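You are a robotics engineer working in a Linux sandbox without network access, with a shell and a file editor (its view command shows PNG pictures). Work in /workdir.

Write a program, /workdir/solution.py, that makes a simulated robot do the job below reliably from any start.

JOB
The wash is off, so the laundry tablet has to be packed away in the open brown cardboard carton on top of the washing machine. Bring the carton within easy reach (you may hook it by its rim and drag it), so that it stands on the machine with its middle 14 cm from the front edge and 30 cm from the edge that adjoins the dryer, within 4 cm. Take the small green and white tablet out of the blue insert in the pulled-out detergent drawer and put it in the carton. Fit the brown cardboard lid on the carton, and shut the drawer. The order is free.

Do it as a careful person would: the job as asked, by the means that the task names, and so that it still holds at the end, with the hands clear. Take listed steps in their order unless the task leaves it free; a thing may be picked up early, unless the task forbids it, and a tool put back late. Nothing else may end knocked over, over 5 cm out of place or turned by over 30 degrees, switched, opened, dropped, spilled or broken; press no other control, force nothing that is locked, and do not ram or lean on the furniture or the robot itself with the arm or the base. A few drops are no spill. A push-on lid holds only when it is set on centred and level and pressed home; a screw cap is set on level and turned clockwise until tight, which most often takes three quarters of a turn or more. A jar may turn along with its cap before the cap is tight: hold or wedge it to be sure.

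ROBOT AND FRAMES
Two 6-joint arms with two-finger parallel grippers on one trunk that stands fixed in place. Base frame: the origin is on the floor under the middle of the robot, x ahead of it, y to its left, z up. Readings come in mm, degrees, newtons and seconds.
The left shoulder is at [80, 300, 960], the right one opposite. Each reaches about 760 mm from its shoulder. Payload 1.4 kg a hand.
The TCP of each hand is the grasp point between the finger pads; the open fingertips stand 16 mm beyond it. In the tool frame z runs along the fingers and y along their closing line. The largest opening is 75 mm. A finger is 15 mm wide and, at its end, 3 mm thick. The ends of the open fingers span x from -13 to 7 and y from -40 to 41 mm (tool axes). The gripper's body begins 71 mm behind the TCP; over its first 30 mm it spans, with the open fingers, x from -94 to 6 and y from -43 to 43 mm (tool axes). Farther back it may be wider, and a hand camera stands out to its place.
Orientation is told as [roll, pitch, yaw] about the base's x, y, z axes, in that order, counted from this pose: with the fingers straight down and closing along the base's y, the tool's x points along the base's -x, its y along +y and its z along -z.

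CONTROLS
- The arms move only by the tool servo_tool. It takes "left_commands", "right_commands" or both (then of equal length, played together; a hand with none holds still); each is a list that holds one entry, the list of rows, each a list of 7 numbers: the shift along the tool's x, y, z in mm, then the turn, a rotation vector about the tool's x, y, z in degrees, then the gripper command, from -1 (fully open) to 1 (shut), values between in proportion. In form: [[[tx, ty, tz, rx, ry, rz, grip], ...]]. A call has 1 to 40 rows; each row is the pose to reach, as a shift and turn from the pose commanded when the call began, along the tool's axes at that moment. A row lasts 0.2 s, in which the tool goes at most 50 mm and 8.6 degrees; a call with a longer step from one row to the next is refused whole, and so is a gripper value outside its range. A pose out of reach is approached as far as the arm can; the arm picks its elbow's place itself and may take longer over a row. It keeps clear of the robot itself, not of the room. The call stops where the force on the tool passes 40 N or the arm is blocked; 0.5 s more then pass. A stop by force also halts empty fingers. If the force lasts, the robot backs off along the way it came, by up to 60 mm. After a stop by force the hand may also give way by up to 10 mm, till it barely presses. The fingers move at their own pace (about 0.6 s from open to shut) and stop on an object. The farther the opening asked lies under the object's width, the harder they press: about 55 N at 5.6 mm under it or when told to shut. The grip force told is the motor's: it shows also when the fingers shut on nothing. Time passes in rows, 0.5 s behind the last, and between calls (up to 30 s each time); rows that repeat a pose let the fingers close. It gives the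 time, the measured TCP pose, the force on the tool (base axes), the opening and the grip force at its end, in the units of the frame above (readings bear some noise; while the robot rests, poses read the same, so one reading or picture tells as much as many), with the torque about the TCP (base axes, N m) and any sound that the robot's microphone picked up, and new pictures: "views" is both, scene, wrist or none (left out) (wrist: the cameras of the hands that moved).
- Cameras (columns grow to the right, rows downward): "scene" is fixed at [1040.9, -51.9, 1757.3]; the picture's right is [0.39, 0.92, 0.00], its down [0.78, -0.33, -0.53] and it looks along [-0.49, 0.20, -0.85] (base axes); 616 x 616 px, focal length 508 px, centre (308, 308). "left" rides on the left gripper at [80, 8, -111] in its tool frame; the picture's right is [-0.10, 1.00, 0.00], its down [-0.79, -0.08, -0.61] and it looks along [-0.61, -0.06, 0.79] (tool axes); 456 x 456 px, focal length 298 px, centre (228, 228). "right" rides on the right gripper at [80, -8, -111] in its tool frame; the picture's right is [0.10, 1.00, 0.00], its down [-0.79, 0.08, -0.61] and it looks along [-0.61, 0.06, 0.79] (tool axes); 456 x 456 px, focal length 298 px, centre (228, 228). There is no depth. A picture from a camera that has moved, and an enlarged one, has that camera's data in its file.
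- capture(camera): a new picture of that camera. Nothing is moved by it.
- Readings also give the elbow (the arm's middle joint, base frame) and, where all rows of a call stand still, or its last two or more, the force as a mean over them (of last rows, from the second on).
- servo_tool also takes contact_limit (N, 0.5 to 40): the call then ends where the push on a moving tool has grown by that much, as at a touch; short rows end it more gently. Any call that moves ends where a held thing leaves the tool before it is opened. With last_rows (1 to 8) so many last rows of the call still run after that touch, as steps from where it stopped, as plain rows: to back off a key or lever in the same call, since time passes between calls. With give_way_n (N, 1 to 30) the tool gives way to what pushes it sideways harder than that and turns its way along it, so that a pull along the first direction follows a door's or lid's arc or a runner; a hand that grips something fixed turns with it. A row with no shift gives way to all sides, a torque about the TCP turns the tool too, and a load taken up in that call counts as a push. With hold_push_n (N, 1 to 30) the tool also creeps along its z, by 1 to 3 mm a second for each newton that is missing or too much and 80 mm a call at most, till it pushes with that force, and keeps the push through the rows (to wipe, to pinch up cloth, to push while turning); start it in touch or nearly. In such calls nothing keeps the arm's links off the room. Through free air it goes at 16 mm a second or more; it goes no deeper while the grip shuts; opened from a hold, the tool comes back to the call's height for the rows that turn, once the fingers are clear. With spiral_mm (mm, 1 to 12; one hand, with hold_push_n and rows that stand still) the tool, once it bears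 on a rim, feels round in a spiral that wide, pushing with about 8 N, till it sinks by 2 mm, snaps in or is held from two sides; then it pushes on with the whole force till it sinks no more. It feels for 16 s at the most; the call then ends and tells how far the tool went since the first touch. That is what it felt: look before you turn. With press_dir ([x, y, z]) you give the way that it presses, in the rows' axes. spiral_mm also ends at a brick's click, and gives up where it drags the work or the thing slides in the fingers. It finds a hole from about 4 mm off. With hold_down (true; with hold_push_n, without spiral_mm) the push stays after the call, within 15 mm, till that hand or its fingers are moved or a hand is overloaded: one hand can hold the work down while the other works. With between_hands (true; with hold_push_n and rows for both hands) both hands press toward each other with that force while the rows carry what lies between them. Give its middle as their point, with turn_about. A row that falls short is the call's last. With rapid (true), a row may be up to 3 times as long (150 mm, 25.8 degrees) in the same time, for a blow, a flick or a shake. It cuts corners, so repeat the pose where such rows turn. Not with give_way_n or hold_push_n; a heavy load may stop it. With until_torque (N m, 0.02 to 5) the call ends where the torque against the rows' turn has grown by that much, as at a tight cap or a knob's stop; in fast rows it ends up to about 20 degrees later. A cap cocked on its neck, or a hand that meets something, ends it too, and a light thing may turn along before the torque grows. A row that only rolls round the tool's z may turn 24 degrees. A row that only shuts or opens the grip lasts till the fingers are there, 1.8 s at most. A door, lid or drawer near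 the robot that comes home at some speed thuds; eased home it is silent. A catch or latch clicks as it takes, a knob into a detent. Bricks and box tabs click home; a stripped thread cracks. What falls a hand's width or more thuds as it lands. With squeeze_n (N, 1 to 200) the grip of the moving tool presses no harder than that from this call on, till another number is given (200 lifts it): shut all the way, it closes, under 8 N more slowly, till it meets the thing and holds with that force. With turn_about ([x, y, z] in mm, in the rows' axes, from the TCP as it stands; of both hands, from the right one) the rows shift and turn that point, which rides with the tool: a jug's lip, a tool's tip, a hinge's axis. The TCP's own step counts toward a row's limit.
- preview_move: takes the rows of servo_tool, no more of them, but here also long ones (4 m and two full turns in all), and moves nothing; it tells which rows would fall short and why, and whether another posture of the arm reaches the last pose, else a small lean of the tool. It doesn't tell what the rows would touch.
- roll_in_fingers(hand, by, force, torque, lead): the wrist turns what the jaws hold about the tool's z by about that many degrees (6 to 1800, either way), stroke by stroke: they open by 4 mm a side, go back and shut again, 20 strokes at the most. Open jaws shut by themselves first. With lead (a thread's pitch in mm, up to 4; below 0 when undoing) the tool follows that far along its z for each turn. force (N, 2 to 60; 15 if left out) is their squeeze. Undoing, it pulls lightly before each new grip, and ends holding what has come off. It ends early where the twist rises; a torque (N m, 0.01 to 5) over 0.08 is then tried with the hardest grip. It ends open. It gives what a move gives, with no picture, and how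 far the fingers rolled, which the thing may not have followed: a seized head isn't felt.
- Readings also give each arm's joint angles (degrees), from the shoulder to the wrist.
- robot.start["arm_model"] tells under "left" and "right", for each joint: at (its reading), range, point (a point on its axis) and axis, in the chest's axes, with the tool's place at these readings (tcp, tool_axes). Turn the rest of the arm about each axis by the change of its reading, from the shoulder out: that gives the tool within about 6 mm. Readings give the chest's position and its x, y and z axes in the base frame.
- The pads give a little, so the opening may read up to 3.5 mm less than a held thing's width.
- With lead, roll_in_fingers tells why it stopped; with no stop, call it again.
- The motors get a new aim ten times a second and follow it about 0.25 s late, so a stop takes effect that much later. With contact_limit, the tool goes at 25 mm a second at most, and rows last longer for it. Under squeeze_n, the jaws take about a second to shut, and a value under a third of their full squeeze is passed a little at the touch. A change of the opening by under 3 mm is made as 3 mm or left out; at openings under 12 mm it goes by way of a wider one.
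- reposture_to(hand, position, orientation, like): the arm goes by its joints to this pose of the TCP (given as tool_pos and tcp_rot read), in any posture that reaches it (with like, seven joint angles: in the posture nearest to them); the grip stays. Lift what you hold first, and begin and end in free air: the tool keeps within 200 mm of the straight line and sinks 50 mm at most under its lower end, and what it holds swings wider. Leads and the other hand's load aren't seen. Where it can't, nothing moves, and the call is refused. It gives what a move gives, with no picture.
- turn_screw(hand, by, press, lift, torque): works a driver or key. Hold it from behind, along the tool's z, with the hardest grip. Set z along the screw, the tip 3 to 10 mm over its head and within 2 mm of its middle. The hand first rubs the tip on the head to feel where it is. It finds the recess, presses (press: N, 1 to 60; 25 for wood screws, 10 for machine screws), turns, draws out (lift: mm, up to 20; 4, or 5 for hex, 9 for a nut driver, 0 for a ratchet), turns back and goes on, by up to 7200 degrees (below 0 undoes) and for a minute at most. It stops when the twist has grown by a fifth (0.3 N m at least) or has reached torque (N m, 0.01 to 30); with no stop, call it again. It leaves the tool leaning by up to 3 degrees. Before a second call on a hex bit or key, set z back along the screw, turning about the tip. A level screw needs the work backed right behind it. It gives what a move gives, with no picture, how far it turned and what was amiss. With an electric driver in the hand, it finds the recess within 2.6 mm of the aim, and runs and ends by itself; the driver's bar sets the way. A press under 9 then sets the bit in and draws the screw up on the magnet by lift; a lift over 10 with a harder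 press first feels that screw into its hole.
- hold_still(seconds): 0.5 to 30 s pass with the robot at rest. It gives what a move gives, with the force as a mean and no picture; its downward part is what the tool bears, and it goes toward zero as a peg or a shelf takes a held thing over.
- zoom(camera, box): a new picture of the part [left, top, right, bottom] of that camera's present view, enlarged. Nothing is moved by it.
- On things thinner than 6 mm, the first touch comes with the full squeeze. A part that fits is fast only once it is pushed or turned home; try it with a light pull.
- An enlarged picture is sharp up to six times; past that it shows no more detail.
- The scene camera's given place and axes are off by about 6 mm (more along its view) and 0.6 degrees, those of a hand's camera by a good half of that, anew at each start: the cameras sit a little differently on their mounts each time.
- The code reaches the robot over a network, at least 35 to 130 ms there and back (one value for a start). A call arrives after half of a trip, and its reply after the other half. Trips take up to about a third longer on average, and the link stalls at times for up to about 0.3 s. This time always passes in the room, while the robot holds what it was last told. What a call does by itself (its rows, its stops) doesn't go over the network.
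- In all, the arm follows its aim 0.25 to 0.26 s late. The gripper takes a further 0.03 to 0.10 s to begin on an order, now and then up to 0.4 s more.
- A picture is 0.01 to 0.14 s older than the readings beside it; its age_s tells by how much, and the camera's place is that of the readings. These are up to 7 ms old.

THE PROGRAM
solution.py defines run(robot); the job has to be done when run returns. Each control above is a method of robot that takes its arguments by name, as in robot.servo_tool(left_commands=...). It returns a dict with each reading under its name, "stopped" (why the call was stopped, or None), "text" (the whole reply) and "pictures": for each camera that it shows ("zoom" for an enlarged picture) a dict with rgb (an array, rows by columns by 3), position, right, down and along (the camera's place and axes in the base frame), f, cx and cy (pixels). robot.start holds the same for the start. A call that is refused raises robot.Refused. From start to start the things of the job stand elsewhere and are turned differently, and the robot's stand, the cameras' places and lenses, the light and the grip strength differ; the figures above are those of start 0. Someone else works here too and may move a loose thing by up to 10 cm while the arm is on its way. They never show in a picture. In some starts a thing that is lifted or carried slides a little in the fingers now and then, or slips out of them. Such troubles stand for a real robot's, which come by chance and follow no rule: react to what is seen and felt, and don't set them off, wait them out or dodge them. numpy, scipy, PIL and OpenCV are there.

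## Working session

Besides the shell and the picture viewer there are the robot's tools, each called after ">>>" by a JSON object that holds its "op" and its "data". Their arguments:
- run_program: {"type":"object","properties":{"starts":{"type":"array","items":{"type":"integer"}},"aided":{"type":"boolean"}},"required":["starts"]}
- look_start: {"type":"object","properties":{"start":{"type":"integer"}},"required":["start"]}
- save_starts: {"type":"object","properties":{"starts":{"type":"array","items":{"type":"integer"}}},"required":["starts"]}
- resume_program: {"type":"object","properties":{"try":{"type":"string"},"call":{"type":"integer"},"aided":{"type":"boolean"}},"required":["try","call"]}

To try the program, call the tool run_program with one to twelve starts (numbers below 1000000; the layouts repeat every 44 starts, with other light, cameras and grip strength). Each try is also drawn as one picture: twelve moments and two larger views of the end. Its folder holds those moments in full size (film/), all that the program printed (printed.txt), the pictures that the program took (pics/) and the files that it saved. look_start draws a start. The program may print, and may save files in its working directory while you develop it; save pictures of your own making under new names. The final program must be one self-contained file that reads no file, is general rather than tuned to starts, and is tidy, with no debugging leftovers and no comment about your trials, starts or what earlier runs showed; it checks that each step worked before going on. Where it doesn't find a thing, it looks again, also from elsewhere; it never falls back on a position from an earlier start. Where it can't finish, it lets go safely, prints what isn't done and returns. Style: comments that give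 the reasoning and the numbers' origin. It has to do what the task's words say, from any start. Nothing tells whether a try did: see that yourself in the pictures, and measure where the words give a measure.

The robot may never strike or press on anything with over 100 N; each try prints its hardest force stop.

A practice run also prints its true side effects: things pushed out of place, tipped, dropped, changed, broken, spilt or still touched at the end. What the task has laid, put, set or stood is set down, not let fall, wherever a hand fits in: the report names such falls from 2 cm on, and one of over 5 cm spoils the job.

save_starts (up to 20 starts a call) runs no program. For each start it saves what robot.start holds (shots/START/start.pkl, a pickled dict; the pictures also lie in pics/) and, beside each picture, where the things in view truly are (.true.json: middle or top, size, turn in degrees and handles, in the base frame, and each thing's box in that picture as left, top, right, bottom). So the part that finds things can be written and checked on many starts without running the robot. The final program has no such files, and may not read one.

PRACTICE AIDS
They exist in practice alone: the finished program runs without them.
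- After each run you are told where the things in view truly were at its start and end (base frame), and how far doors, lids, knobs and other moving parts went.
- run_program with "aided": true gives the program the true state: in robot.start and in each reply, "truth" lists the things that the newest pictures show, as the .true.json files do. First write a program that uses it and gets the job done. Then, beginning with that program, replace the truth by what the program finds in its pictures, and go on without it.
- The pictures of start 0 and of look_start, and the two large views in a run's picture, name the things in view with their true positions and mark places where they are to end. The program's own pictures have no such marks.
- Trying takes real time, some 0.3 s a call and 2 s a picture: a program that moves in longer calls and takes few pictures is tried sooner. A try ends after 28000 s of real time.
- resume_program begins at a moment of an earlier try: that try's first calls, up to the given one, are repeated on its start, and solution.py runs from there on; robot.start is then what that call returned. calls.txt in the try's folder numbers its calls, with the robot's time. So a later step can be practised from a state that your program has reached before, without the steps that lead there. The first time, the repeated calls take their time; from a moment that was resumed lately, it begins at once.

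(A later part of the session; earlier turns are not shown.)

>>> {"op": "run_program", "data": {"starts": [146,153,200,201,202,204]}}

```text
start 146: the program ran to its end; ended at 315 s after 220 calls; force stops 1, the hardest at 40 N; side effects: none; picture: runs/037_start146/film.png
truly, at the start (base frame, mm): keepsake box middle [615.0, -346.0, 898.0], turned -158.0 degrees; washing machine top top [686.0, -318.0, 850.0], turned 135.0 degrees; laundry tablet middle [593.0, 38.0, 754.0], turned 135.0 degrees; keepsake box lid middle [741.0, -141.0, 862.0], turned 161.0 degrees; washing machine detergent drawer middle [575.0, 56.0, 763.0], slid to 170.0 (shut 0.0, open 170.0); laundry soap bar middle [400.0, -343.0, 864.0], turned 135.0 degrees; washing machine power key middle [350.0, -325.0, 775.0], slid to -0.0 (shut 0.0, open 2.0); washing machine start key middle [389.0, -286.0, 775.0], slid to -0.0 (shut 0.0, open 2.0); detergent insert middle [593.0, 38.0, 766.0], turned -135.0 degrees
truly, at the end (base frame, mm): keepsake box middle [628.0, -266.0, 898.0], turned -170.0 degrees; keepsake box lid middle [627.0, -268.0, 936.0], turned -170.0 degrees; washing machine detergent drawer middle [695.0, -64.0, 763.0], slid to -0.0 (shut 0.0, open 170.0); laundry soap bar middle [400.0, -343.0, 864.0], turned 135.0 degrees; washing machine power key middle [350.0, -325.0, 775.0], slid to -0.0 (shut 0.0, open 2.0); washing machine start key middle [389.0, -286.0, 775.0], slid to -0.0 (shut 0.0, open 2.0)
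truly, parts that move: washing machine detergent drawer slides from 0 (shut) to 170 (open) mm: 170 at the start, -0 to 170 on the way, -0 at the end; washing machine power key slides from 0 (shut) to 2 (open) mm: -0 at the start, -0 to -0 on the way, -0 at the end; washing machine start key slides from 0 (shut) to 2 (open) mm: -0 at the start, -0 to -0 on the way, -0 at the end; washing machine programme dial turns from 0 (shut) to 300 (open) degrees: 0 at the start, 0 to 0 on the way, 0 at the end; washing machine door turns from 0 (shut) to 125 (open) degrees: 0 at the start, 0 to 0 on the way, 0 at the end
Setback: the finger has slipped on the lid
Setback: the finger has slipped on the lid
Done.

start 153: the program ran to its end; ended at 349 s after 227 calls; force stops 0; side effects: none; picture: runs/037_start153/film.png
truly, at the start (base frame, mm): keepsake box middle [389.0, 895.0, 898.0], turned 133.0 degrees; washing machine top top [375.0, 672.0, 850.0], turned -45.0 degrees; laundry tablet middle [468.0, 315.0, 754.0], turned -45.0 degrees; keepsake box lid middle [281.0, 613.0, 862.0], turned -15.0 degrees; washing machine detergent drawer middle [486.0, 297.0, 763.0], slid to 170.0 (shut 0.0, open 170.0); detergent insert middle [468.0, 315.0, 766.0], turned 45.0 degrees; washing machine programme dial middle [540.0, 496.0, 779.0], turned to 0.0 degrees (shut 0.0, open 300.0); washing machine door middle [549.0, 494.0, 510.0], turned to 0.0 degrees (shut 0.0, open 125.0)
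truly, at the end (base frame, mm): keepsake box middle [423.0, 612.0, 898.0], turned -166.0 degrees; washing machine top top [375.0, 672.0, 850.0], turned -45.0 degrees; keepsake box lid middle [422.0, 610.0, 936.0], turned 14.0 degrees; washing machine detergent drawer middle [366.0, 418.0, 763.0], slid to -0.0 (shut 0.0, open 170.0)
truly, parts that move: washing machine detergent drawer slides from 0 (shut) to 170 (open) mm: 170 at the start, -0 to 170 on the way, -0 at the end; washing machine programme dial turns from 0 (shut) to 300 (open) degrees: 0 at the start, 0 to 0 on the way, 0 at the end; washing machine door turns from 0 (shut) to 125 (open) degrees: 0 at the start, 0 to 0 on the way, 0 at the end; washing machine start key slides from 0 (shut) to 2 (open) mm: -0 at the start, -0 to -0 on the way, -0 at the end; washing machine power key slides from 0 (shut) to 2 (open) mm: -0 at the start, -0 to -0 on the way, -0 at the end; tumble dryer programme dial turns from 0 (shut) to 210 (open) degrees: 0 at the start, 0 to 0 on the way, 0 at the end
Done.

start 200: the program ran to its end; ended at 345 s after 247 calls; force stops 0; side effects: none; picture: runs/037_start200/film.png
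truly, at the start (base frame, mm): keepsake box middle [717.0, 380.0, 898.0], turned 148.0 degrees; washing machine top top [640.0, 310.0, 850.0], turned -90.0 degrees; laundry tablet middle [454.0, -8.0, 754.0], turned -90.0 degrees; keepsake box lid middle [410.0, 389.0, 862.0], turned -90.0 degrees; washing machine detergent drawer middle [454.0, -33.0, 763.0], slid to 170.0 (shut 0.0, open 170.0); detergent insert middle [454.0, -8.0, 766.0], turned 0.0 degrees; washing machine programme dial middle [632.0, 69.0, 779.0], turned to 0.0 degrees (shut 0.0, open 300.0)
truly, at the end (base frame, mm): keepsake box middle [637.0, 232.0, 898.0], turned -135.0 degrees; keepsake box lid middle [638.0, 233.0, 936.0], turned -135.0 degrees; washing machine detergent drawer middle [454.0, 137.0, 763.0], slid to -0.0 (shut 0.0, open 170.0)
truly, parts that move: washing machine detergent drawer slides from 0 (shut) to 170 (open) mm: 170 at the start, -0 to 170 on the way, -0 at the end; washing machine programme dial turns from 0 (shut) to 300 (open) degrees: 0 at the start, 0 to 0 on the way, 0 at the end; washing machine start key slides from 0 (shut) to 2 (open) mm: -0 at the start, -0 to -0 on the way, -0 at the end; washing machine power key slides from 0 (shut) to 2 (open) mm: -0 at the start, -0 to -0 on the way, -0 at the end; washing machine door turns from 0 (shut) to 125 (open) degrees: 0 at the start, 0 to 0 on the way, 0 at the end
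Setback: stopped in row 6 (right hand): the held thing left the tool; the commanded pose is now the measured one
Done.

start 201: the program ran to its end; ended at 273 s after 189 calls; force stops 0; side effects: none; picture: runs/037_start201/film.png
truly, at the start (base frame, mm): keepsake box middle [690.0, 427.0, 898.0], turned 37.0 degrees; washing machine top top [640.0, 310.0, 850.0], turned -90.0 degrees; laundry tablet middle [454.0, -8.0, 754.0], turned -90.0 degrees; keepsake box lid middle [440.0, 264.0, 862.0], turned -166.0 degrees; washing machine detergent drawer middle [454.0, -33.0, 763.0], slid to 170.0 (shut 0.0, open 170.0); detergent insert middle [454.0, -8.0, 766.0], turned 0.0 degrees; washing machine programme dial middle [632.0, 69.0, 779.0], turned to 0.0 degrees (shut 0.0, open 300.0)
truly, at the end (base frame, mm): keepsake box middle [649.0, 239.0, 898.0], turned 159.0 degrees; washing machine top top [640.0, 310.0, 850.0], turned -90.0 degrees; keepsake box lid middle [650.0, 240.0, 936.0], turned 159.0 degrees; washing machine detergent drawer middle [454.0, 137.0, 763.0], slid to 0.0 (shut 0.0, open 170.0)
truly, parts that move: washing machine detergent drawer slides from 0 (shut) to 170 (open) mm: 170 at the start, -0 to 170 on the way, 0 at the end; washing machine programme dial turns from 0 (shut) to 300 (open) degrees: 0 at the start, 0 to 0 on the way, 0 at the end; washing machine start key slides from 0 (shut) to 2 (open) mm: -0 at the start, -0 to -0 on the way, -0 at the end; washing machine power key slides from 0 (shut) to 2 (open) mm: -0 at the start, -0 to -0 on the way, -0 at the end; washing machine door turns from 0 (shut) to 125 (open) degrees: 0 at the start, 0 to 0 on the way, 0 at the end
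Setback: the lid has been moved
Done.

start 202: the program ran to its end; ended at 262 s after 197 calls; force stops 0; side effects: none; picture: runs/037_start202/film.png
truly, at the start (base frame, mm): keepsake box middle [755.0, 302.0, 898.0], turned 177.0 degrees; washing machine top top [740.0, 210.0, 850.0], turned -90.0 degrees; laundry tablet middle [554.0, -108.0, 754.0], turned -90.0 degrees; keepsake box lid middle [531.0, 361.0, 862.0], turned 71.0 degrees; washing machine detergent drawer middle [554.0, -133.0, 763.0], slid to 170.0 (shut 0.0, open 170.0); detergent insert middle [554.0, -108.0, 766.0], turned 0.0 degrees; washing machine programme dial middle [732.0, -31.0, 779.0], turned to 0.0 degrees (shut 0.0, open 300.0)
truly, at the end (base frame, mm): keepsake box middle [730.0, 130.0, 898.0], turned -167.0 degrees; washing machine top top [740.0, 210.0, 850.0], turned -90.0 degrees; keepsake box lid middle [731.0, 129.0, 936.0], turned 13.0 degrees; washing machine detergent drawer middle [554.0, 37.0, 763.0], slid to 0.0 (shut 0.0, open 170.0)
truly, parts that move: washing machine detergent drawer slides from 0 (shut) to 170 (open) mm: 170 at the start, -0 to 170 on the way, 0 at the end; washing machine programme dial turns from 0 (shut) to 300 (open) degrees: 0 at the start, 0 to 0 on the way, 0 at the end; washing machine start key slides from 0 (shut) to 2 (open) mm: -0 at the start, -0 to -0 on the way, -0 at the end; washing machine power key slides from 0 (shut) to 2 (open) mm: -0 at the start, -0 to -0 on the way, -0 at the end; washing machine drum turns from 0 (shut) to 360 (open) degrees: 0 at the start, 0 to 0 on the way, 0 at the end; washing machine door turns from 0 (shut) to 125 (open) degrees: 0 at the start, 0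 to 0 on the way, 0 at the end
Setback: the carton and the lid aren't both to be seen
Done.

start 204: the program ran to its end; ended at 289 s after 189 calls; force stops 0; side effects: none; picture: runs/037_start204/film.png
truly, at the start (base frame, mm): keepsake box middle [734.0, 385.0, 898.0], turned -18.0 degrees; washing machine top top [590.0, 260.0, 850.0], turned -90.0 degrees; laundry tablet middle [404.0, -58.0, 754.0], turned -90.0 degrees; keepsake box lid middle [417.0, 351.0, 862.0], turned -63.0 degrees; washing machine detergent drawer middle [404.0, -83.0, 763.0], slid to 170.0 (shut 0.0, open 170.0); detergent insert middle [404.0, -58.0, 766.0], turned 0.0 degrees; washing machine programme dial middle [582.0, 19.0, 779.0], turned to 0.0 degrees (shut 0.0, open 300.0)
truly, at the end (base frame, mm): keepsake box middle [582.0, 192.0, 898.0], turned -60.0 degrees; keepsake box lid middle [582.0, 193.0, 936.0], turned -60.0 degrees; washing machine detergent drawer middle [404.0, 87.0, 763.0], slid to -0.0 (shut 0.0, open 170.0)
truly, parts that move: washing machine detergent drawer slides from 0 (shut) to 170 (open) mm: 170 at the start, -0 to 170 on the way, -0 at the end; washing machine programme dial turns from 0 (shut) to 300 (open) degrees: 0 at the start, 0 to 0 on the way, 0 at the end; washing machine start key slides from 0 (shut) to 2 (open) mm: -0 at the start, -0 to -0 on the way, -0 at the end; washing machine power key slides from 0 (shut) to 2 (open) mm: -0 at the start, -0 to -0 on the way, -0 at the end; washing machine door turns from 0 (shut) to 125 (open) degrees: 0 at the start, 0 to 0 on the way, 0 at the end
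Done.
```

View /workdir/runs/037_start200/film.png

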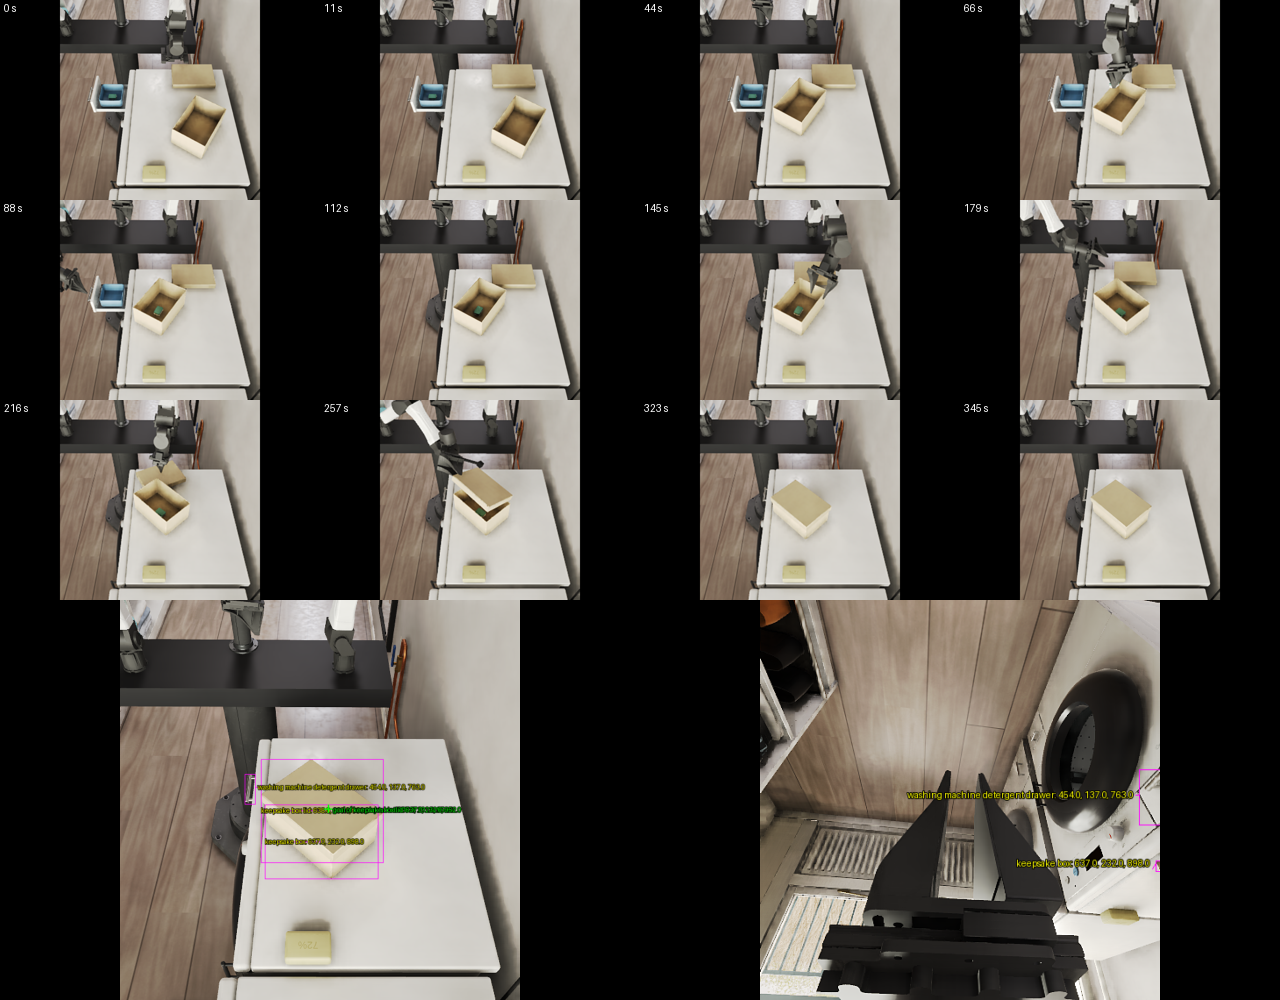

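```bash
cd /workdir/runs/037_start200; ls . film; ls pics | head -100 | tr '\n' ' '; head -5 calls.txt; grep -n -i 'left the tool\|stopped' calls.txt
```

```text
.:
calls.txt
film
film.png
pics
printed.txt
solution.py

film:
00_0s.png
01_11s.png
02_44s.png
03_66s.png
04_88s.png
05_112s.png
06_145s.png
07_179s.png
08_216s.png
09_257s.png
10_323s.png
11_345s.png
000_left.json 000_left.png 000_right.json 000_right.png 000_scene.json 000_scene.png 001_left.json 001_left.png 003_right.json 003_right.png 005_scene.json 005_scene.png 009_scene.json 009_scene.png 010_scene.json 010_scene.png 011_zoom.json 011_zoom.png 012_zoom.json 012_zoom.png 013_zoom.json 013_zoom.png 017_zoom.json 017_zoom.png 020_left.json 020_left.png 030_zoom.json 030_zoom.png 032_zoom.json 032_zoom.png 037_scene.json 037_scene.png 038_zoom.json 038_zoom.png 039_zoom.json 039_zoom.png 040_zoom.json 040_zoom.png 045_left.json 045_left.png 056_zoom.json 056_zoom.png 059_left.json 059_left.png 070_scene.json 070_scene.png 071_zoom.json 071_zoom.png 072_zoom.json 072_zoom.png 073_zoom.json 073_zoom.png 078_right.json 078_right.png 098_scene.json 098_scene.png 099_zoom.json 099_zoom.png 100_zoom.json 100_zoom.png 101_zoom.json 101_zoom.png 105_zoom.json 105_zoom.png 107_left.json 107_left.png 113_zoom.json 113_zoom.png 115_zoom.json 115_zoom.png 120_scene.json 120_scene.png 121_zoom.json 121_zoom.png 122_zoom.json 122_zoom.png 123_zoom.json 123_zoom.png 127_zoom.json 127_zoom.png 129_left.json 129_left.png 136_zoom.json 136_zoom.png 139_zoom.json 139_zoom.png 144_scene.json 144_scene.png 145_zoom.json 145_zoom.png 146_zoom.json 146_zoom.png 147_zoom.json 147_zoom.png 151_zoom.json 151_zoom.png 153_right.json 153_right.png 165_zoom.json 165_zoom.png 1 0.1 s capture
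2 1.3 s servo_tool
3 1.4 s capture
4 2.8 s servo_tool
5 2.8 s capture
```

```bash
cd /workdir/runs/037_start200; sed -n 148,185p calls.txt | tr '\n' ';'; ls pics | grep png | sed -n '46,64p' | tr '\n' ' '; cat > /workdir/dev/mont.py <<'EOF'
import sys,glob,cv2,numpy as np
run,lo,hi=sys.argv[1],int(sys.argv[2]),int(sys.argv[3]); n=int(sys.argv[4]) if len(sys.argv)>4 else 4
fs=[f for f in sorted(glob.glob(f'/workdir/runs/{run}/pics/*.png')) if lo<=int(f.split('/')[-1][:3])<=hi]
s=1400//n; ims=[]
for f in fs:
    im=cv2.resize(cv2.imread(f),(s,s),interpolation=cv2.INTER_AREA); cv2.putText(im,f.split('/')[-1][:-4],(4,16),0,.55,(0,255,255),2); ims.append(im)
while len(ims)%n: ims.append(0*ims[0])
cv2.imwrite('/workdir/dev/m.png',np.vstack([np.hstack(ims[i:i+n]) for i in range(0,len(ims),n)]))
EOF
python3 /workdir/dev/mont.py 037_start200 150 180
```

```text
148 204.8 s zoom;149 204.9 s zoom;150 210.2 s servo_tool;151 213.5 s servo_tool;152 213.6 s zoom;153 214.4 s servo_tool;154 214.4 s capture;155 215.7 s servo_tool;156 216.6 s servo_tool;157 218.0 s servo_tool;158 222.7 s servo_tool;159 222.8 s zoom;160 223.8 s servo_tool;161 223.8 s zoom;162 224.6 s servo_tool;163 225.8 s servo_tool;164 228.9 s servo_tool;165 229.0 s capture;166 229.3 s zoom;167 229.4 s zoom;168 229.6 s zoom;169 232.3 s servo_tool;170 237.1 s servo_tool;171 237.1 s zoom;172 237.9 s servo_tool;173 238.0 s capture;174 239.3 s servo_tool;175 240.0 s servo_tool;176 242.0 s servo_tool;177 242.7 s servo_tool;178 244.5 s servo_tool;179 245.2 s servo_tool;180 248.7 s servo_tool;181 251.1 s servo_tool;182 252.0 s servo_tool;183 252.0 s zoom;184 257.1 s servo_tool;185 259.4 s servo_tool;146_zoom.png 147_zoom.png 151_zoom.png 153_right.png 165_zoom.png 170_scene.png 171_zoom.png 172_zoom.png 173_zoom.png 176_zoom.png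 178_left.png 184_zoom.png 186_zoom.png 191_scene.png 192_zoom.png 193_zoom.png 194_zoom.png 197_zoom.png 199_right.png 
```

View /workdir/dev/m.png

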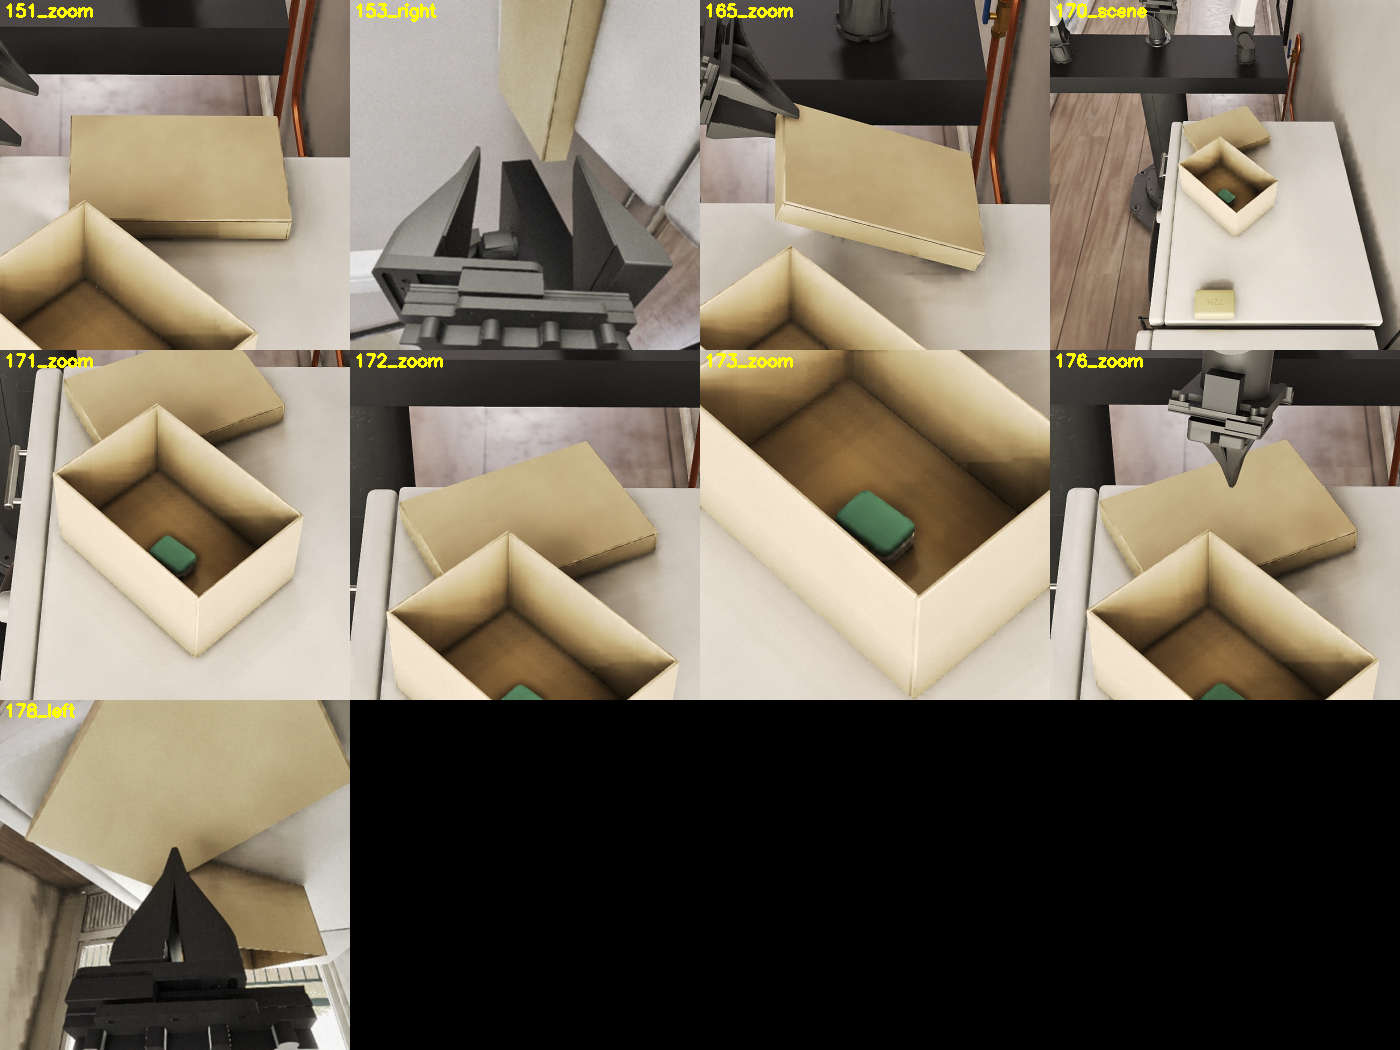

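View /workdir/runs/037_start200/pics/165_zoom.png

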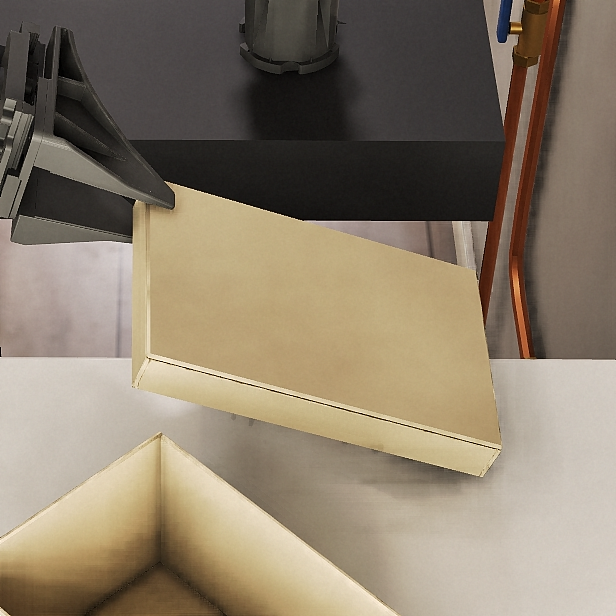

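```bash
cd /workdir/dev; grep -ho '^[0-9]* \|LID.*' p0.txt p1.txt | paste - - | sort -n | sed -E 's/ fit.*//' 
```

```text
0 	LID r c6 dip12 q[-62, 54, 73] off 11 G[ 97. -19.]
1 	LID r c10 dip12 q[-65, 32, -98] off 16 G[-32. -67.]
2 	LID r c4 dip12 q[-40, -32, 98] off 15 G[ 1. 67.]
3 	LID r c12 dip12 q[-72, 46, 77] off 5 G[-97.  20.]
4 	LID r c10 dip12 q[-57, 13, -93] off 13 G[ 97. -38.]
5 	LID l c2 dip3 q[-57, 39, 88] off 16 G[97.  0.]
6 	LID r c39 dip12 q[-53, 23, -95] off 19 G[-85. -67.]
7 	LID r c8 dip12 q[-64, 37, -99] off 10 G[-97.  21.]
8 	LID r c6 dip12 q[-53, 47, 77] off 17 G[97.  1.]
9 	LID r c8 dip12 q[-48, 32, -98] off 16 G[60. 67.]
10 	LID r c12 dip12 q[-63, 29, -97] off 17 G[-97.  40.]
11 	LID r c18 dip12 q[-67, 33, -98] off 12 G[85. 67.]
12 	LID r c7 dip12 q[-62, 49, 76] off 16 G[-97.  -1.]
13 	LID r c10 dip12 q[-59, 34, -98] off 9 G[-98.  22.]
14 	LID l c16 dip12 q[-45, -11, -88] off 14 G[ 97. -55.]
15 	LID l c5 dip3 q[-57, -44, 93] off 22 G[97. 19.]
16 	LID r c13 dip12 q[-71, 33, -98] off 8 G[98. -2.]
17 	LID r c22 dip12 q[-72, 31, -97] off 12 G[-97.  55.]
18 	LID r c13 dip12 q[-62, 10, -92] off 16 G[-97.  38.]
19 	LID r c5 dip3 q[-68, 43, -93] off 13 G[97.  1.]
20 	LID r c5 dip3 q[-70, 55, 86] off 7 G[-97.  -1.]
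21 	LID l c37 dip12 q[-53, 65, 63] off 7 G[ 87. -67.]
22 	LID r c5 dip12 q[-61, 18, -94] off 11 G[ 97. -19.]
23 	LID r c47 dip12 q[-23, 18, -94] off 12 G[ 98. -41.]
24 	LID r c28 dip12 q[-76, 0, -90] off 10 G[ 98. -17.]
25 	LID r c18 dip12 q[-71, 37, -99] off 1 G[85. 67.]
26 	LID r c7 dip12 q[-54, 19, -94] off 11 G[-97.  39.]
27 	LID l c125 dip12 q[-76, 55, 72] off 44 G[ 86. -67.]
28 	LID r c24 dip12 q[-49, 62, 67] off 12 G[ 97. -38.]
29 	LID l c81 dip12 q[-79, 54, 73] off 24 G[-88.  67.]
30 	LID r c7 dip12 q[-69, 36, 81] off 14 G[-30.  67.]
31 	LID r c18 dip12 q[-68, 44, -102] off 12 G[85. 67.]
32 	LID r c14 dip12 q[-70, 32, -98] off 10 G[-98.   2.]
33 	LID r c55 dip12 q[-66, 56, -108] off 13 G[ 97. -58.]
34 	LID r c29 dip3 q[-78, 64, -96] off 14 G[62. 67.]
35 	LID r c14 dip12 q[-62, 35, -99] off 18 G[-32. -67.]
36 	LID r c36 dip12 q[-60, 27, -96] off 15 G[-98.   2.]
37 	LID r c9 dip12 q[-70, 36, -99] off 21 G[32. 67.]
38 	LID r c11 dip12 q[-70, 33, -98] off 3 G[-60. -67.]
39 	LID r c5 dip12 q[-59, 48, 76] off 15 G[97.  1.]
40 	LID r c7 dip3 q[-69, 55, 86] off 4 G[ 97. -18.]
41 	LID r c8 dip12 q[-57, 32, -98] off 11 G[ 97. -39.]
42 	LID r c7 dip12 q[-60, 27, 84] off 15 G[ 60. -67.]
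43 	LID r c13 dip12 q[-63, 42, -101] off 13 G[-62. -67.]
```

```bash
cd /workdir; cat dev/solution_wrap.py; cp dev/solution_wrap.py solution.py; cat dev/judge.py; df -h /workdir | tail -1
```

```text
import sys; sys.path.insert(0,'/workdir/dev'); from wrap import run
"distance of the carton from its goal, from a run's traces"
import sys,glob,re,numpy as np
from rl import Run
for d in sorted(glob.glob('/workdir/runs/'+sys.argv[1]+'_*')):
    r=Run(d.split('/')[-1]); T0=r.truth(4); T=r.truth(10**6)
    t=T0['laundry tablet']; a=np.radians(t['yaw']+90); R=np.array([[np.cos(a),-np.sin(a)],[np.sin(a),np.cos(a)]])
    c,l=T['keepsake box'],T['keepsake box lid']
    print(d.split('/')[-1],'off',(R.T@(np.array(c['centre'][:2])-t['centre'][:2])-[179,238]).round(),'lid',np.subtract(l['centre'],c['centre']),'lean',sum('leant' in x for x in r.lines),'meet',sum('would meet' in x for x in r.lines),'thud',sum('thud' in x for x in r.lines))
/dev/vda        252G  4.0G   78G   5% /
```

>>> {"op": "run_program", "data": {"starts": [200,203,205,206,207,208,209,210,211,212,213,214], "aided": true}}

```text
start 200: the program ran to its end; ended at 376 s after 258 calls; force stops 0; side effects: none; picture: runs/038_start200/film.png
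truly, at the start (base frame, mm): keepsake box middle [717.0, 380.0, 898.0], turned 148.0 degrees; washing machine top top [640.0, 310.0, 850.0], turned -90.0 degrees; laundry tablet middle [454.0, -8.0, 754.0], turned -90.0 degrees; keepsake box lid middle [410.0, 389.0, 862.0], turned -90.0 degrees; washing machine detergent drawer middle [454.0, -33.0, 763.0], slid to 170.0 (shut 0.0, open 170.0); detergent insert middle [454.0, -8.0, 766.0], turned 0.0 degrees; washing machine programme dial middle [632.0, 69.0, 779.0], turned to 0.0 degrees (shut 0.0, open 300.0)
truly, at the end (base frame, mm): keepsake box middle [618.0, 238.0, 898.0], turned -123.0 degrees; keepsake box lid middle [618.0, 239.0, 936.0], turned -123.0 degrees; washing machine detergent drawer middle [454.0, 137.0, 763.0], slid to 0.0 (shut 0.0, open 170.0)
truly, parts that move: washing machine detergent drawer slides from 0 (shut) to 170 (open) mm: 170 at the start, 0 to 170 on the way, 0 at the end; washing machine programme dial turns from 0 (shut) to 300 (open) degrees: 0 at the start, 0 to 0 on the way, 0 at the end; washing machine start key slides from 0 (shut) to 2 (open) mm: -0 at the start, -0 to -0 on the way, -0 at the end; washing machine power key slides from 0 (shut) to 2 (open) mm: -0 at the start, -0 to -0 on the way, -0 at the end; washing machine door turns from 0 (shut) to 125 (open) degrees: 0 at the start, 0 to 0 on the way, 0 at the end
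drag12 pack35 shut64 slide87 drag106 put124 <the hand fell short> drag159 put180 nudge211 nudge227 press243 end258 <Done.>

start 203: the program ran to its end; ended at 279 s after 183 calls; force stops 0; side effects: none; picture: runs/038_start203/film.png
truly, at the start (base frame, mm): keepsake box middle [317.0, 736.0, 898.0], turned 117.0 degrees; washing machine top top [375.0, 672.0, 850.0], turned -45.0 degrees; laundry tablet middle [468.0, 315.0, 754.0], turned -45.0 degrees; keepsake box lid middle [214.0, 539.0, 862.0], turned -54.0 degrees; washing machine detergent drawer middle [486.0, 297.0, 763.0], slid to 170.0 (shut 0.0, open 170.0)
truly, at the end (base frame, mm): keepsake box middle [439.0, 618.0, 898.0], turned 161.0 degrees; keepsake box lid middle [437.0, 617.0, 936.0], turned -19.0 degrees; washing machine detergent drawer middle [366.0, 418.0, 763.0], slid to -0.0 (shut 0.0, open 170.0)
truly, parts that move: washing machine detergent drawer slides from 0 (shut) to 170 (open) mm: 170 at the start, -0 to 170 on the way, -0 at the end; washing machine programme dial turns from 0 (shut) to 300 (open) degrees: 0 at the start, 0 to 0 on the way, 0 at the end; washing machine door turns from 0 (shut) to 125 (open) degrees: 0 at the start, 0 to 0 on the way, 0 at the end; washing machine start key slides from 0 (shut) to 2 (open) mm: -0 at the start, -0 to -0 on the way, -0 at the end; washing machine power key slides from 0 (shut) to 2 (open) mm: -0 at the start, -0 to -0 on the way, -0 at the end
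pack12 shut37 slide73 drag88 put110 nudge135 press153 slide169 <the finger has slipped on the lid> end183 <Done.>

start 205: the program ran to its end; ended at 419 s after 284 calls; force stops 0; side effects: none; picture: runs/038_start205/film.png
truly, at the start (base frame, mm): keepsake box middle [316.0, 824.0, 898.0], turned -67.0 degrees; washing machine top top [375.0, 672.0, 850.0], turned -45.0 degrees; laundry tablet middle [468.0, 315.0, 754.0], turned -45.0 degrees; keepsake box lid middle [183.0, 644.0, 862.0], turned 148.0 degrees; washing machine detergent drawer middle [486.0, 297.0, 763.0], slid to 170.0 (shut 0.0, open 170.0); detergent insert middle [468.0, 315.0, 766.0], turned 45.0 degrees; washing machine programme dial middle [540.0, 496.0, 779.0], turned to 0.0 degrees (shut 0.0, open 300.0); washing machine start key middle [672.0, 640.0, 775.0], slid to -0.0 (shut 0.0, open 2.0); washing machine door middle [549.0, 494.0, 510.0], turned to 0.0 degrees (shut 0.0, open 125.0)
truly, at the end (base frame, mm): keepsake box middle [432.0, 628.0, 898.0], turned 55.0 degrees; keepsake box lid middle [433.0, 626.0, 936.0], turned -125.0 degrees; washing machine detergent drawer middle [366.0, 418.0, 763.0], slid to -0.0 (shut 0.0, open 170.0)
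truly, parts that move: washing machine detergent drawer slides from 0 (shut) to 170 (open) mm: 170 at the start, -0 to 170 on the way, -0 at the end; washing machine programme dial turns from 0 (shut) to 300 (open) degrees: 0 at the start, 0 to 0 on the way, 0 at the end; washing machine start key slides from 0 (shut) to 2 (open) mm: -0 at the start, -0 to -0 on the way, -0 at the end; washing machine door turns from 0 (shut) to 125 (open) degrees: 0 at the start, 0 to 0 on the way, 0 at the end; washing machine power key slides from 0 (shut) to 2 (open) mm: -0 at the start, -0 to -0 on the way, -0 at the end
pack12 shut40 slide71 drag89 drag109 put129 nudge158 nudge170 nudge185 nudge201 nudge214 nudge228 nudge242 press256 slide269 <the finger has slipped on the lid> end284 <Done.>

start 206: the program ran to its end; ended at 342 s after 228 calls; force stops 1, the hardest at 40 N; side effects: cufflink box tipped; cufflink box lid on the floor; cufflink box lid was dropped, not set down; picture: runs/038_start206/film.png
truly, at the start (base frame, mm): keepsake box middle [748.0, 348.0, 898.0], turned -136.0 degrees; washing machine top top [590.0, 260.0, 850.0], turned -90.0 degrees; laundry tablet middle [404.0, -58.0, 754.0], turned -90.0 degrees; keepsake box lid middle [405.0, 319.0, 862.0], turned 146.0 degrees; washing machine detergent drawer middle [404.0, -83.0, 763.0], slid to 170.0 (shut 0.0, open 170.0); detergent insert middle [404.0, -58.0, 766.0], turned 0.0 degrees; washing machine programme dial middle [582.0, 19.0, 779.0], turned to 0.0 degrees (shut 0.0, open 300.0)
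truly, at the end (base frame, mm): keepsake box middle [553.0, 84.0, 916.0], turned 158.0 degrees; washing machine top top [590.0, 260.0, 850.0], turned -90.0 degrees; keepsake box lid middle [340.0, -58.0, 12.0], turned -3.0 degrees
truly, parts that move: washing machine detergent drawer slides from 0 (shut) to 170 (open) mm: 170 at the start, -0 to 170 on the way, -0 at the end; washing machine programme dial turns from 0 (shut) to 300 (open) degrees: 0 at the start, 0 to 0 on the way, 0 at the end; washing machine start key slides from 0 (shut) to 2 (open) mm: -0 at the start, -0 to -0 on the way, -0 at the end; washing machine power key slides from 0 (shut) to 2 (open) mm: -0 at the start, -0 to -0 on the way, -0 at the end; washing machine door turns from 0 (shut) to 125 (open) degrees: 0 at the start, 0 to 0 on the way, 0 at the end
drag12 pack34 shut61 drag86 put108 <stopped in row 6 (right hand): the force on the tool passed its limit at 40 N (the reading> slide129 put148 <the carton and the lid aren't both to be seen> <the carton and the lid aren't both to be seen> <the carton and the lid aren't both to be seen> <the carton and the lid aren't both to be seen> <the carton and the lid aren't both to be seen> <the carton and the lid aren't both to be seen> <the carton and the lid aren't both to be seen> <the carton and the lid aren't both to be seen> <the carton and the lid aren't both to be seen> <the carton and the lid aren't both to be seen> <the carton and the lid aren't both to be seen> <the carton and the lid aren't both to be seen> <the carton and the lid aren't both to be seen> <Not done: the lid isn't home>

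start 207: the program ran to its end; ended at 404 s after 250 calls; force stops 0; side effects: none; picture: runs/038_start207/film.png
truly, at the start (base frame, mm): keepsake box middle [671.0, 347.0, 898.0], turned -3.0 degrees; washing machine top top [640.0, 310.0, 850.0], turned -90.0 degrees; laundry tablet middle [454.0, -8.0, 754.0], turned -90.0 degrees; keepsake box lid middle [435.0, 365.0, 862.0], turned -162.0 degrees; washing machine detergent drawer middle [454.0, -33.0, 763.0], slid to 170.0 (shut 0.0, open 170.0); detergent insert middle [454.0, -8.0, 766.0], turned 0.0 degrees; washing machine programme dial middle [632.0, 69.0, 779.0], turned to 0.0 degrees (shut 0.0, open 300.0)
truly, at the end (base frame, mm): keepsake box middle [635.0, 265.0, 898.0], turned 3.0 degrees; laundry tablet middle [667.0, 230.0, 862.0], turned -5.0 degrees; keepsake box lid middle [634.0, 239.0, 955.0], turned -173.0 degrees; washing machine detergent drawer middle [454.0, 137.0, 763.0], slid to 0.0 (shut 0.0, open 170.0)
truly, parts that move: washing machine detergent drawer slides from 0 (shut) to 170 (open) mm: 170 at the start, 0 to 170 on the way, 0 at the end; washing machine programme dial turns from 0 (shut) to 300 (open) degrees: 0 at the start, 0 to 0 on the way, 0 at the end; washing machine door turns from 0 (shut) to 125 (open) degrees: 0 at the start, 0 to 0 on the way, 0 at the end; washing machine start key slides from 0 (shut) to 2 (open) mm: -0 at the start, -0 to -0 on the way, -0 at the end; washing machine power key slides from 0 (shut) to 2 (open) mm: -0 at the start, -0 to -0 on the way, -0 at the end
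pack12 shut40 slide65 drag91 put109 nudge139 nudge153 nudge168 <the lid has been moved> nudge174 <the lid has been moved> nudge180 <the lid has been moved> nudge186 <the lid has been moved> nudge192 <the lid has been moved> nudge198 <the lid has been moved> nudge204 <the lid has been moved> nudge210 <the lid has been moved> nudge216 <the lid has been moved> nudge222 <the lid has been moved> nudge228 <the lid has been moved> nudge234 <the lid has been moved> nudge240 <the lid has been moved> nudge246 <the lid has been moved> <Not done: the lid isn't home>

start 208: the program ran to its end; ended at 282 s after 193 calls; force stops 0; side effects: none; picture: runs/038_start208/film.png
truly, at the start (base frame, mm): keepsake box middle [681.0, 357.0, 898.0], turned 37.0 degrees; washing machine top top [640.0, 210.0, 850.0], turned -90.0 degrees; laundry tablet middle [454.0, -108.0, 754.0], turned -90.0 degrees; keepsake box lid middle [445.0, 108.0, 862.0], turned 46.0 degrees; washing machine detergent drawer middle [454.0, -133.0, 763.0], slid to 170.0 (shut 0.0, open 170.0); detergent insert middle [454.0, -108.0, 766.0], turned 0.0 degrees; washing machine programme dial middle [632.0, -31.0, 779.0], turned to 0.0 degrees (shut 0.0, open 300.0)
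truly, at the end (base frame, mm): keepsake box middle [631.0, 130.0, 898.0], turned 38.0 degrees; washing machine top top [640.0, 210.0, 850.0], turned -90.0 degrees; keepsake box lid middle [633.0, 130.0, 936.0], turned 38.0 degrees; washing machine detergent drawer middle [454.0, 37.0, 763.0], slid to -0.0 (shut 0.0, open 170.0)
truly, parts that move: washing machine detergent drawer slides from 0 (shut) to 170 (open) mm: 170 at the start, -0 to 170 on the way, -0 at the end; washing machine programme dial turns from 0 (shut) to 300 (open) degrees: 0 at the start, 0 to 0 on the way, 0 at the end; washing machine door turns from 0 (shut) to 125 (open) degrees: 0 at the start, 0 to 0 on the way, 0 at the end; washing machine power key slides from 0 (shut) to 2 (open) mm: -0 at the start, -0 to -0 on the way, -0 at the end; washing machine start key slides from 0 (shut) to 2 (open) mm: -0 at the start, -0 to -0 on the way, -0 at the end
drag12 pack33 shut66 slide93 drag113 put134 nudge163 press179 end193 <Done.>

start 209: the program ran to its end; ended at 243 s after 170 calls; force stops 0; side effects: none; picture: runs/038_start209/film.png
truly, at the start (base frame, mm): keepsake box middle [676.0, 278.0, 898.0], turned 102.0 degrees; laundry tablet middle [404.0, -58.0, 754.0], turned -90.0 degrees; keepsake box lid middle [479.0, 400.0, 862.0], turned -101.0 degrees; washing machine detergent drawer middle [404.0, -83.0, 763.0], slid to 170.0 (shut 0.0, open 170.0); detergent insert middle [404.0, -58.0, 766.0], turned 0.0 degrees; washing machine programme dial middle [582.0, 19.0, 779.0], turned to 0.0 degrees (shut 0.0, open 300.0)
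truly, at the end (base frame, mm): keepsake box middle [575.0, 178.0, 898.0], turned 43.0 degrees; keepsake box lid middle [574.0, 177.0, 936.0], turned -137.0 degrees; washing machine detergent drawer middle [404.0, 87.0, 763.0], slid to -0.0 (shut 0.0, open 170.0)
truly, parts that move: washing machine detergent drawer slides from 0 (shut) to 170 (open) mm: 170 at the start, -0 to 170 on the way, -0 at the end; washing machine programme dial turns from 0 (shut) to 300 (open) degrees: 0 at the start, 0 to 0 on the way, 0 at the end; washing machine start key slides from 0 (shut) to 2 (open) mm: -0 at the start, -0 to -0 on the way, -0 at the end; washing machine power key slides from 0 (shut) to 2 (open) mm: -0 at the start, -0 to -0 on the way, -0 at the end; washing machine door turns from 0 (shut) to 125 (open) degrees: 0 at the start, 0 to 0 on the way, 0 at the end
drag12 pack36 shut63 slide87 put114 nudge143 press157 end170 <Done.>

start 210: the program ran to its end; ended at 292 s after 198 calls; force stops 1, the hardest at 40 N; side effects: none; picture: runs/038_start210/film.png
truly, at the start (base frame, mm): keepsake box middle [661.0, 484.0, 898.0], turned 152.0 degrees; washing machine top top [590.0, 360.0, 850.0], turned -90.0 degrees; laundry tablet middle [404.0, 42.0, 754.0], turned -90.0 degrees; keepsake box lid middle [376.0, 467.0, 862.0], turned 175.0 degrees; washing machine detergent drawer middle [404.0, 17.0, 763.0], slid to 170.0 (shut 0.0, open 170.0); washing machine programme dial middle [582.0, 119.0, 779.0], turned to 0.0 degrees (shut 0.0, open 300.0); detergent insert middle [404.0, 42.0, 766.0], turned 0.0 degrees; laundry soap bar middle [751.0, 260.0, 864.0], turned -90.0 degrees
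truly, at the end (base frame, mm): keepsake box middle [579.0, 280.0, 898.0], turned 123.0 degrees; washing machine top top [590.0, 360.0, 850.0], turned -90.0 degrees; keepsake box lid middle [580.0, 280.0, 936.0], turned 123.0 degrees; washing machine detergent drawer middle [404.0, 186.0, 763.0], slid to 0.5 (shut 0.0, open 170.0)
truly, parts that move: washing machine detergent drawer slides from 0 (shut) to 170 (open) mm: 170 at the start, -0 to 170 on the way, 0.5 at the end; washing machine programme dial turns from 0 (shut) to 300 (open) degrees: 0 at the start, 0 to 0 on the way, 0 at the end; washing machine power key slides from 0 (shut) to 2 (open) mm: -0 at the start, -0 to -0 on the way, -0 at the end; washing machine door turns from 0 (shut) to 125 (open) degrees: 0 at the start, 0 to 0 on the way, 0 at the end
drag12 pack30 shut61 slide92 put111 <stopped in row 6 (right hand): the force on the tool passed its limit at 40 N (the reading> put132 nudge166 press185 end198 <Done.>

start 211: the program ran to its end; ended at 227 s after 162 calls; force stops 0; side effects: none; picture: runs/038_start211/film.png
truly, at the start (base frame, mm): keepsake box middle [696.0, 227.0, 898.0], turned 102.0 degrees; laundry tablet middle [454.0, -108.0, 754.0], turned -90.0 degrees; keepsake box lid middle [455.0, 358.0, 862.0], turned -24.0 degrees; washing machine detergent drawer middle [454.0, -133.0, 763.0], slid to 170.0 (shut 0.0, open 170.0); detergent insert middle [454.0, -108.0, 766.0], turned 0.0 degrees; washing machine programme dial middle [632.0, -31.0, 779.0], turned to 0.0 degrees (shut 0.0, open 300.0)
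truly, at the end (base frame, mm): keepsake box middle [632.0, 122.0, 898.0], turned 102.0 degrees; keepsake box lid middle [633.0, 123.0, 936.0], turned -78.0 degrees; washing machine detergent drawer middle [454.0, 37.0, 763.0], slid to -0.0 (shut 0.0, open 170.0)
truly, parts that move: washing machine detergent drawer slides from 0 (shut) to 170 (open) mm: 170 at the start, -0 to 170 on the way, -0 at the end; washing machine programme dial turns from 0 (shut) to 300 (open) degrees: 0 at the start, 0 to 0 on the way, 0 at the end; washing machine start key slides from 0 (shut) to 2 (open) mm: -0 at the start, -0 to -0 on the way, -0 at the end; washing machine power key slides from 0 (shut) to 2 (open) mm: -0 at the start, -0 to -0 on the way, -0 at the end; washing machine door turns from 0 (shut) to 125 (open) degrees: 0 at the start, 0 to 0 on the way, 0 at the end
drag12 pack30 shut56 slide79 put97 nudge129 press147 end162 <Done.>

start 212: the program ran to its end; ended at 257 s after 180 calls; force stops 0; side effects: none; picture: runs/038_start212/film.png
truly, at the start (base frame, mm): keepsake box middle [767.0, 321.0, 898.0], turned -149.0 degrees; washing machine top top [590.0, 260.0, 850.0], turned -90.0 degrees; laundry tablet middle [404.0, -58.0, 754.0], turned -90.0 degrees; keepsake box lid middle [430.0, 269.0, 862.0], turned 47.0 degrees; washing machine detergent drawer middle [404.0, -83.0, 763.0], slid to 170.0 (shut 0.0, open 170.0); detergent insert middle [404.0, -58.0, 766.0], turned 0.0 degrees; washing machine programme dial middle [582.0, 19.0, 779.0], turned to 0.0 degrees (shut 0.0, open 300.0)
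truly, at the end (base frame, mm): keepsake box middle [592.0, 172.0, 898.0], turned -150.0 degrees; keepsake box lid middle [594.0, 172.0, 936.0], turned 30.0 degrees; washing machine detergent drawer middle [404.0, 87.0, 763.0], slid to -0.0 (shut 0.0, open 170.0)
truly, parts that move: washing machine detergent drawer slides from 0 (shut) to 170 (open) mm: 170 at the start, -0 to 170 on the way, -0 at the end; washing machine programme dial turns from 0 (shut) to 300 (open) degrees: 0 at the start, 0 to 0 on the way, 0 at the end; washing machine start key slides from 0 (shut) to 2 (open) mm: -0 at the start, -0 to -0 on the way, -0 at the end; washing machine power key slides from 0 (shut) to 2 (open) mm: -0 at the start, -0 to -0 on the way, -0 at the end; washing machine door turns from 0 (shut) to 125 (open) degrees: 0 at the start, 0 to 0 on the way, 0 at the end
drag12 pack30 shut54 slide75 drag93 put116 nudge148 press166 end180 <Done.>

start 213: the program ran to its end; ended at 646 s after 427 calls; force stops 0; side effects: none; picture: runs/038_start213/film.png
truly, at the start (base frame, mm): keepsake box middle [642.0, 373.0, 898.0], turned 90.0 degrees; washing machine top top [640.0, 210.0, 850.0], turned -90.0 degrees; laundry tablet middle [454.0, -108.0, 754.0], turned -90.0 degrees; keepsake box lid middle [470.0, 73.0, 862.0], turned 147.0 degrees; washing machine detergent drawer middle [454.0, -133.0, 763.0], slid to 170.0 (shut 0.0, open 170.0); detergent insert middle [454.0, -108.0, 766.0], turned 0.0 degrees; washing machine programme dial middle [632.0, -31.0, 779.0], turned to 0.0 degrees (shut 0.0, open 300.0)
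truly, at the end (base frame, mm): keepsake box middle [632.0, 135.0, 898.0], turned 106.0 degrees; keepsake box lid middle [632.0, 134.0, 936.0], turned 106.0 degrees; washing machine detergent drawer middle [454.0, 37.0, 763.0], slid to -0.0 (shut 0.0, open 170.0)
truly, parts that move: washing machine detergent drawer slides from 0 (shut) to 170 (open) mm: 170 at the start, -0 to 170 on the way, -0 at the end; washing machine programme dial turns from 0 (shut) to 300 (open) degrees: 0 at the start, 0 to 0 on the way, 0 at the end; washing machine door turns from 0 (shut) to 125 (open) degrees: 0 at the start, 0 to 0 on the way, 0 at the end; washing machine start key slides from 0 (shut) to 2 (open) mm: -0 at the start, -0 to -0 on the way, -0 at the end; washing machine power key slides from 0 (shut) to 2 (open) mm: -0 at the start, -0 to -0 on the way, -0 at the end
pack12 shut36 slide60 <the lid has been moved> slide67 drag85 put104 <the hand fell short> <the hand fell short> put138 <the hand fell short> put177 <the hand fell short> <the hand fell short> put213 <the hand fell short> <the hand fell short> put252 <the hand fell short> put286 <the hand fell short> drag324 put346 <the hand fell short> nudge378 nudge393 press410 end427 <Done.>

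start 214: the program ran to its end; ended at 421 s after 283 calls; force stops 0; side effects: none; picture: runs/038_start214/film.png
truly, at the start (base frame, mm): keepsake box middle [766.0, 364.0, 898.0], turned 11.0 degrees; washing machine top top [640.0, 210.0, 850.0], turned -90.0 degrees; laundry tablet middle [454.0, -108.0, 754.0], turned -90.0 degrees; keepsake box lid middle [460.0, 246.0, 862.0], turned -6.0 degrees; washing machine detergent drawer middle [454.0, -133.0, 763.0], slid to 170.0 (shut 0.0, open 170.0); detergent insert middle [454.0, -108.0, 766.0], turned 0.0 degrees; washing machine programme dial middle [632.0, -31.0, 779.0], turned to 0.0 degrees (shut 0.0, open 300.0)
truly, at the end (base frame, mm): keepsake box middle [624.0, 141.0, 898.0], turned -62.0 degrees; keepsake box lid middle [624.0, 143.0, 936.0], turned -62.0 degrees; washing machine detergent drawer middle [454.0, 37.0, 763.0], slid to -0.0 (shut 0.0, open 170.0); detergent insert middle [455.0, 63.0, 766.0], turned -2.0 degrees
truly, parts that move: washing machine detergent drawer slides from 0 (shut) to 170 (open) mm: 170 at the start, -0 to 170 on the way, -0 at the end; washing machine programme dial turns from 0 (shut) to 300 (open) degrees: 0 at the start, 0 to 0 on the way, 0 at the end; washing machine door turns from 0 (shut) to 125 (open) degrees: 0 at the start, 0 to 0 on the way, 0 at the end; washing machine start key slides from 0 (shut) to 2 (open) mm: -0 at the start, -0 to -0 on the way, -0 at the end; washing machine power key slides from 0 (shut) to 2 (open) mm: -0 at the start, -0 to -0 on the way, -0 at the end
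drag12 drag35 pack54 shut83 slide107 drag126 put146 <the hand fell short> <the hand fell short> put185 <the hand fell short> nudge220 nudge236 nudge254 press269 end283 <Done.>
```

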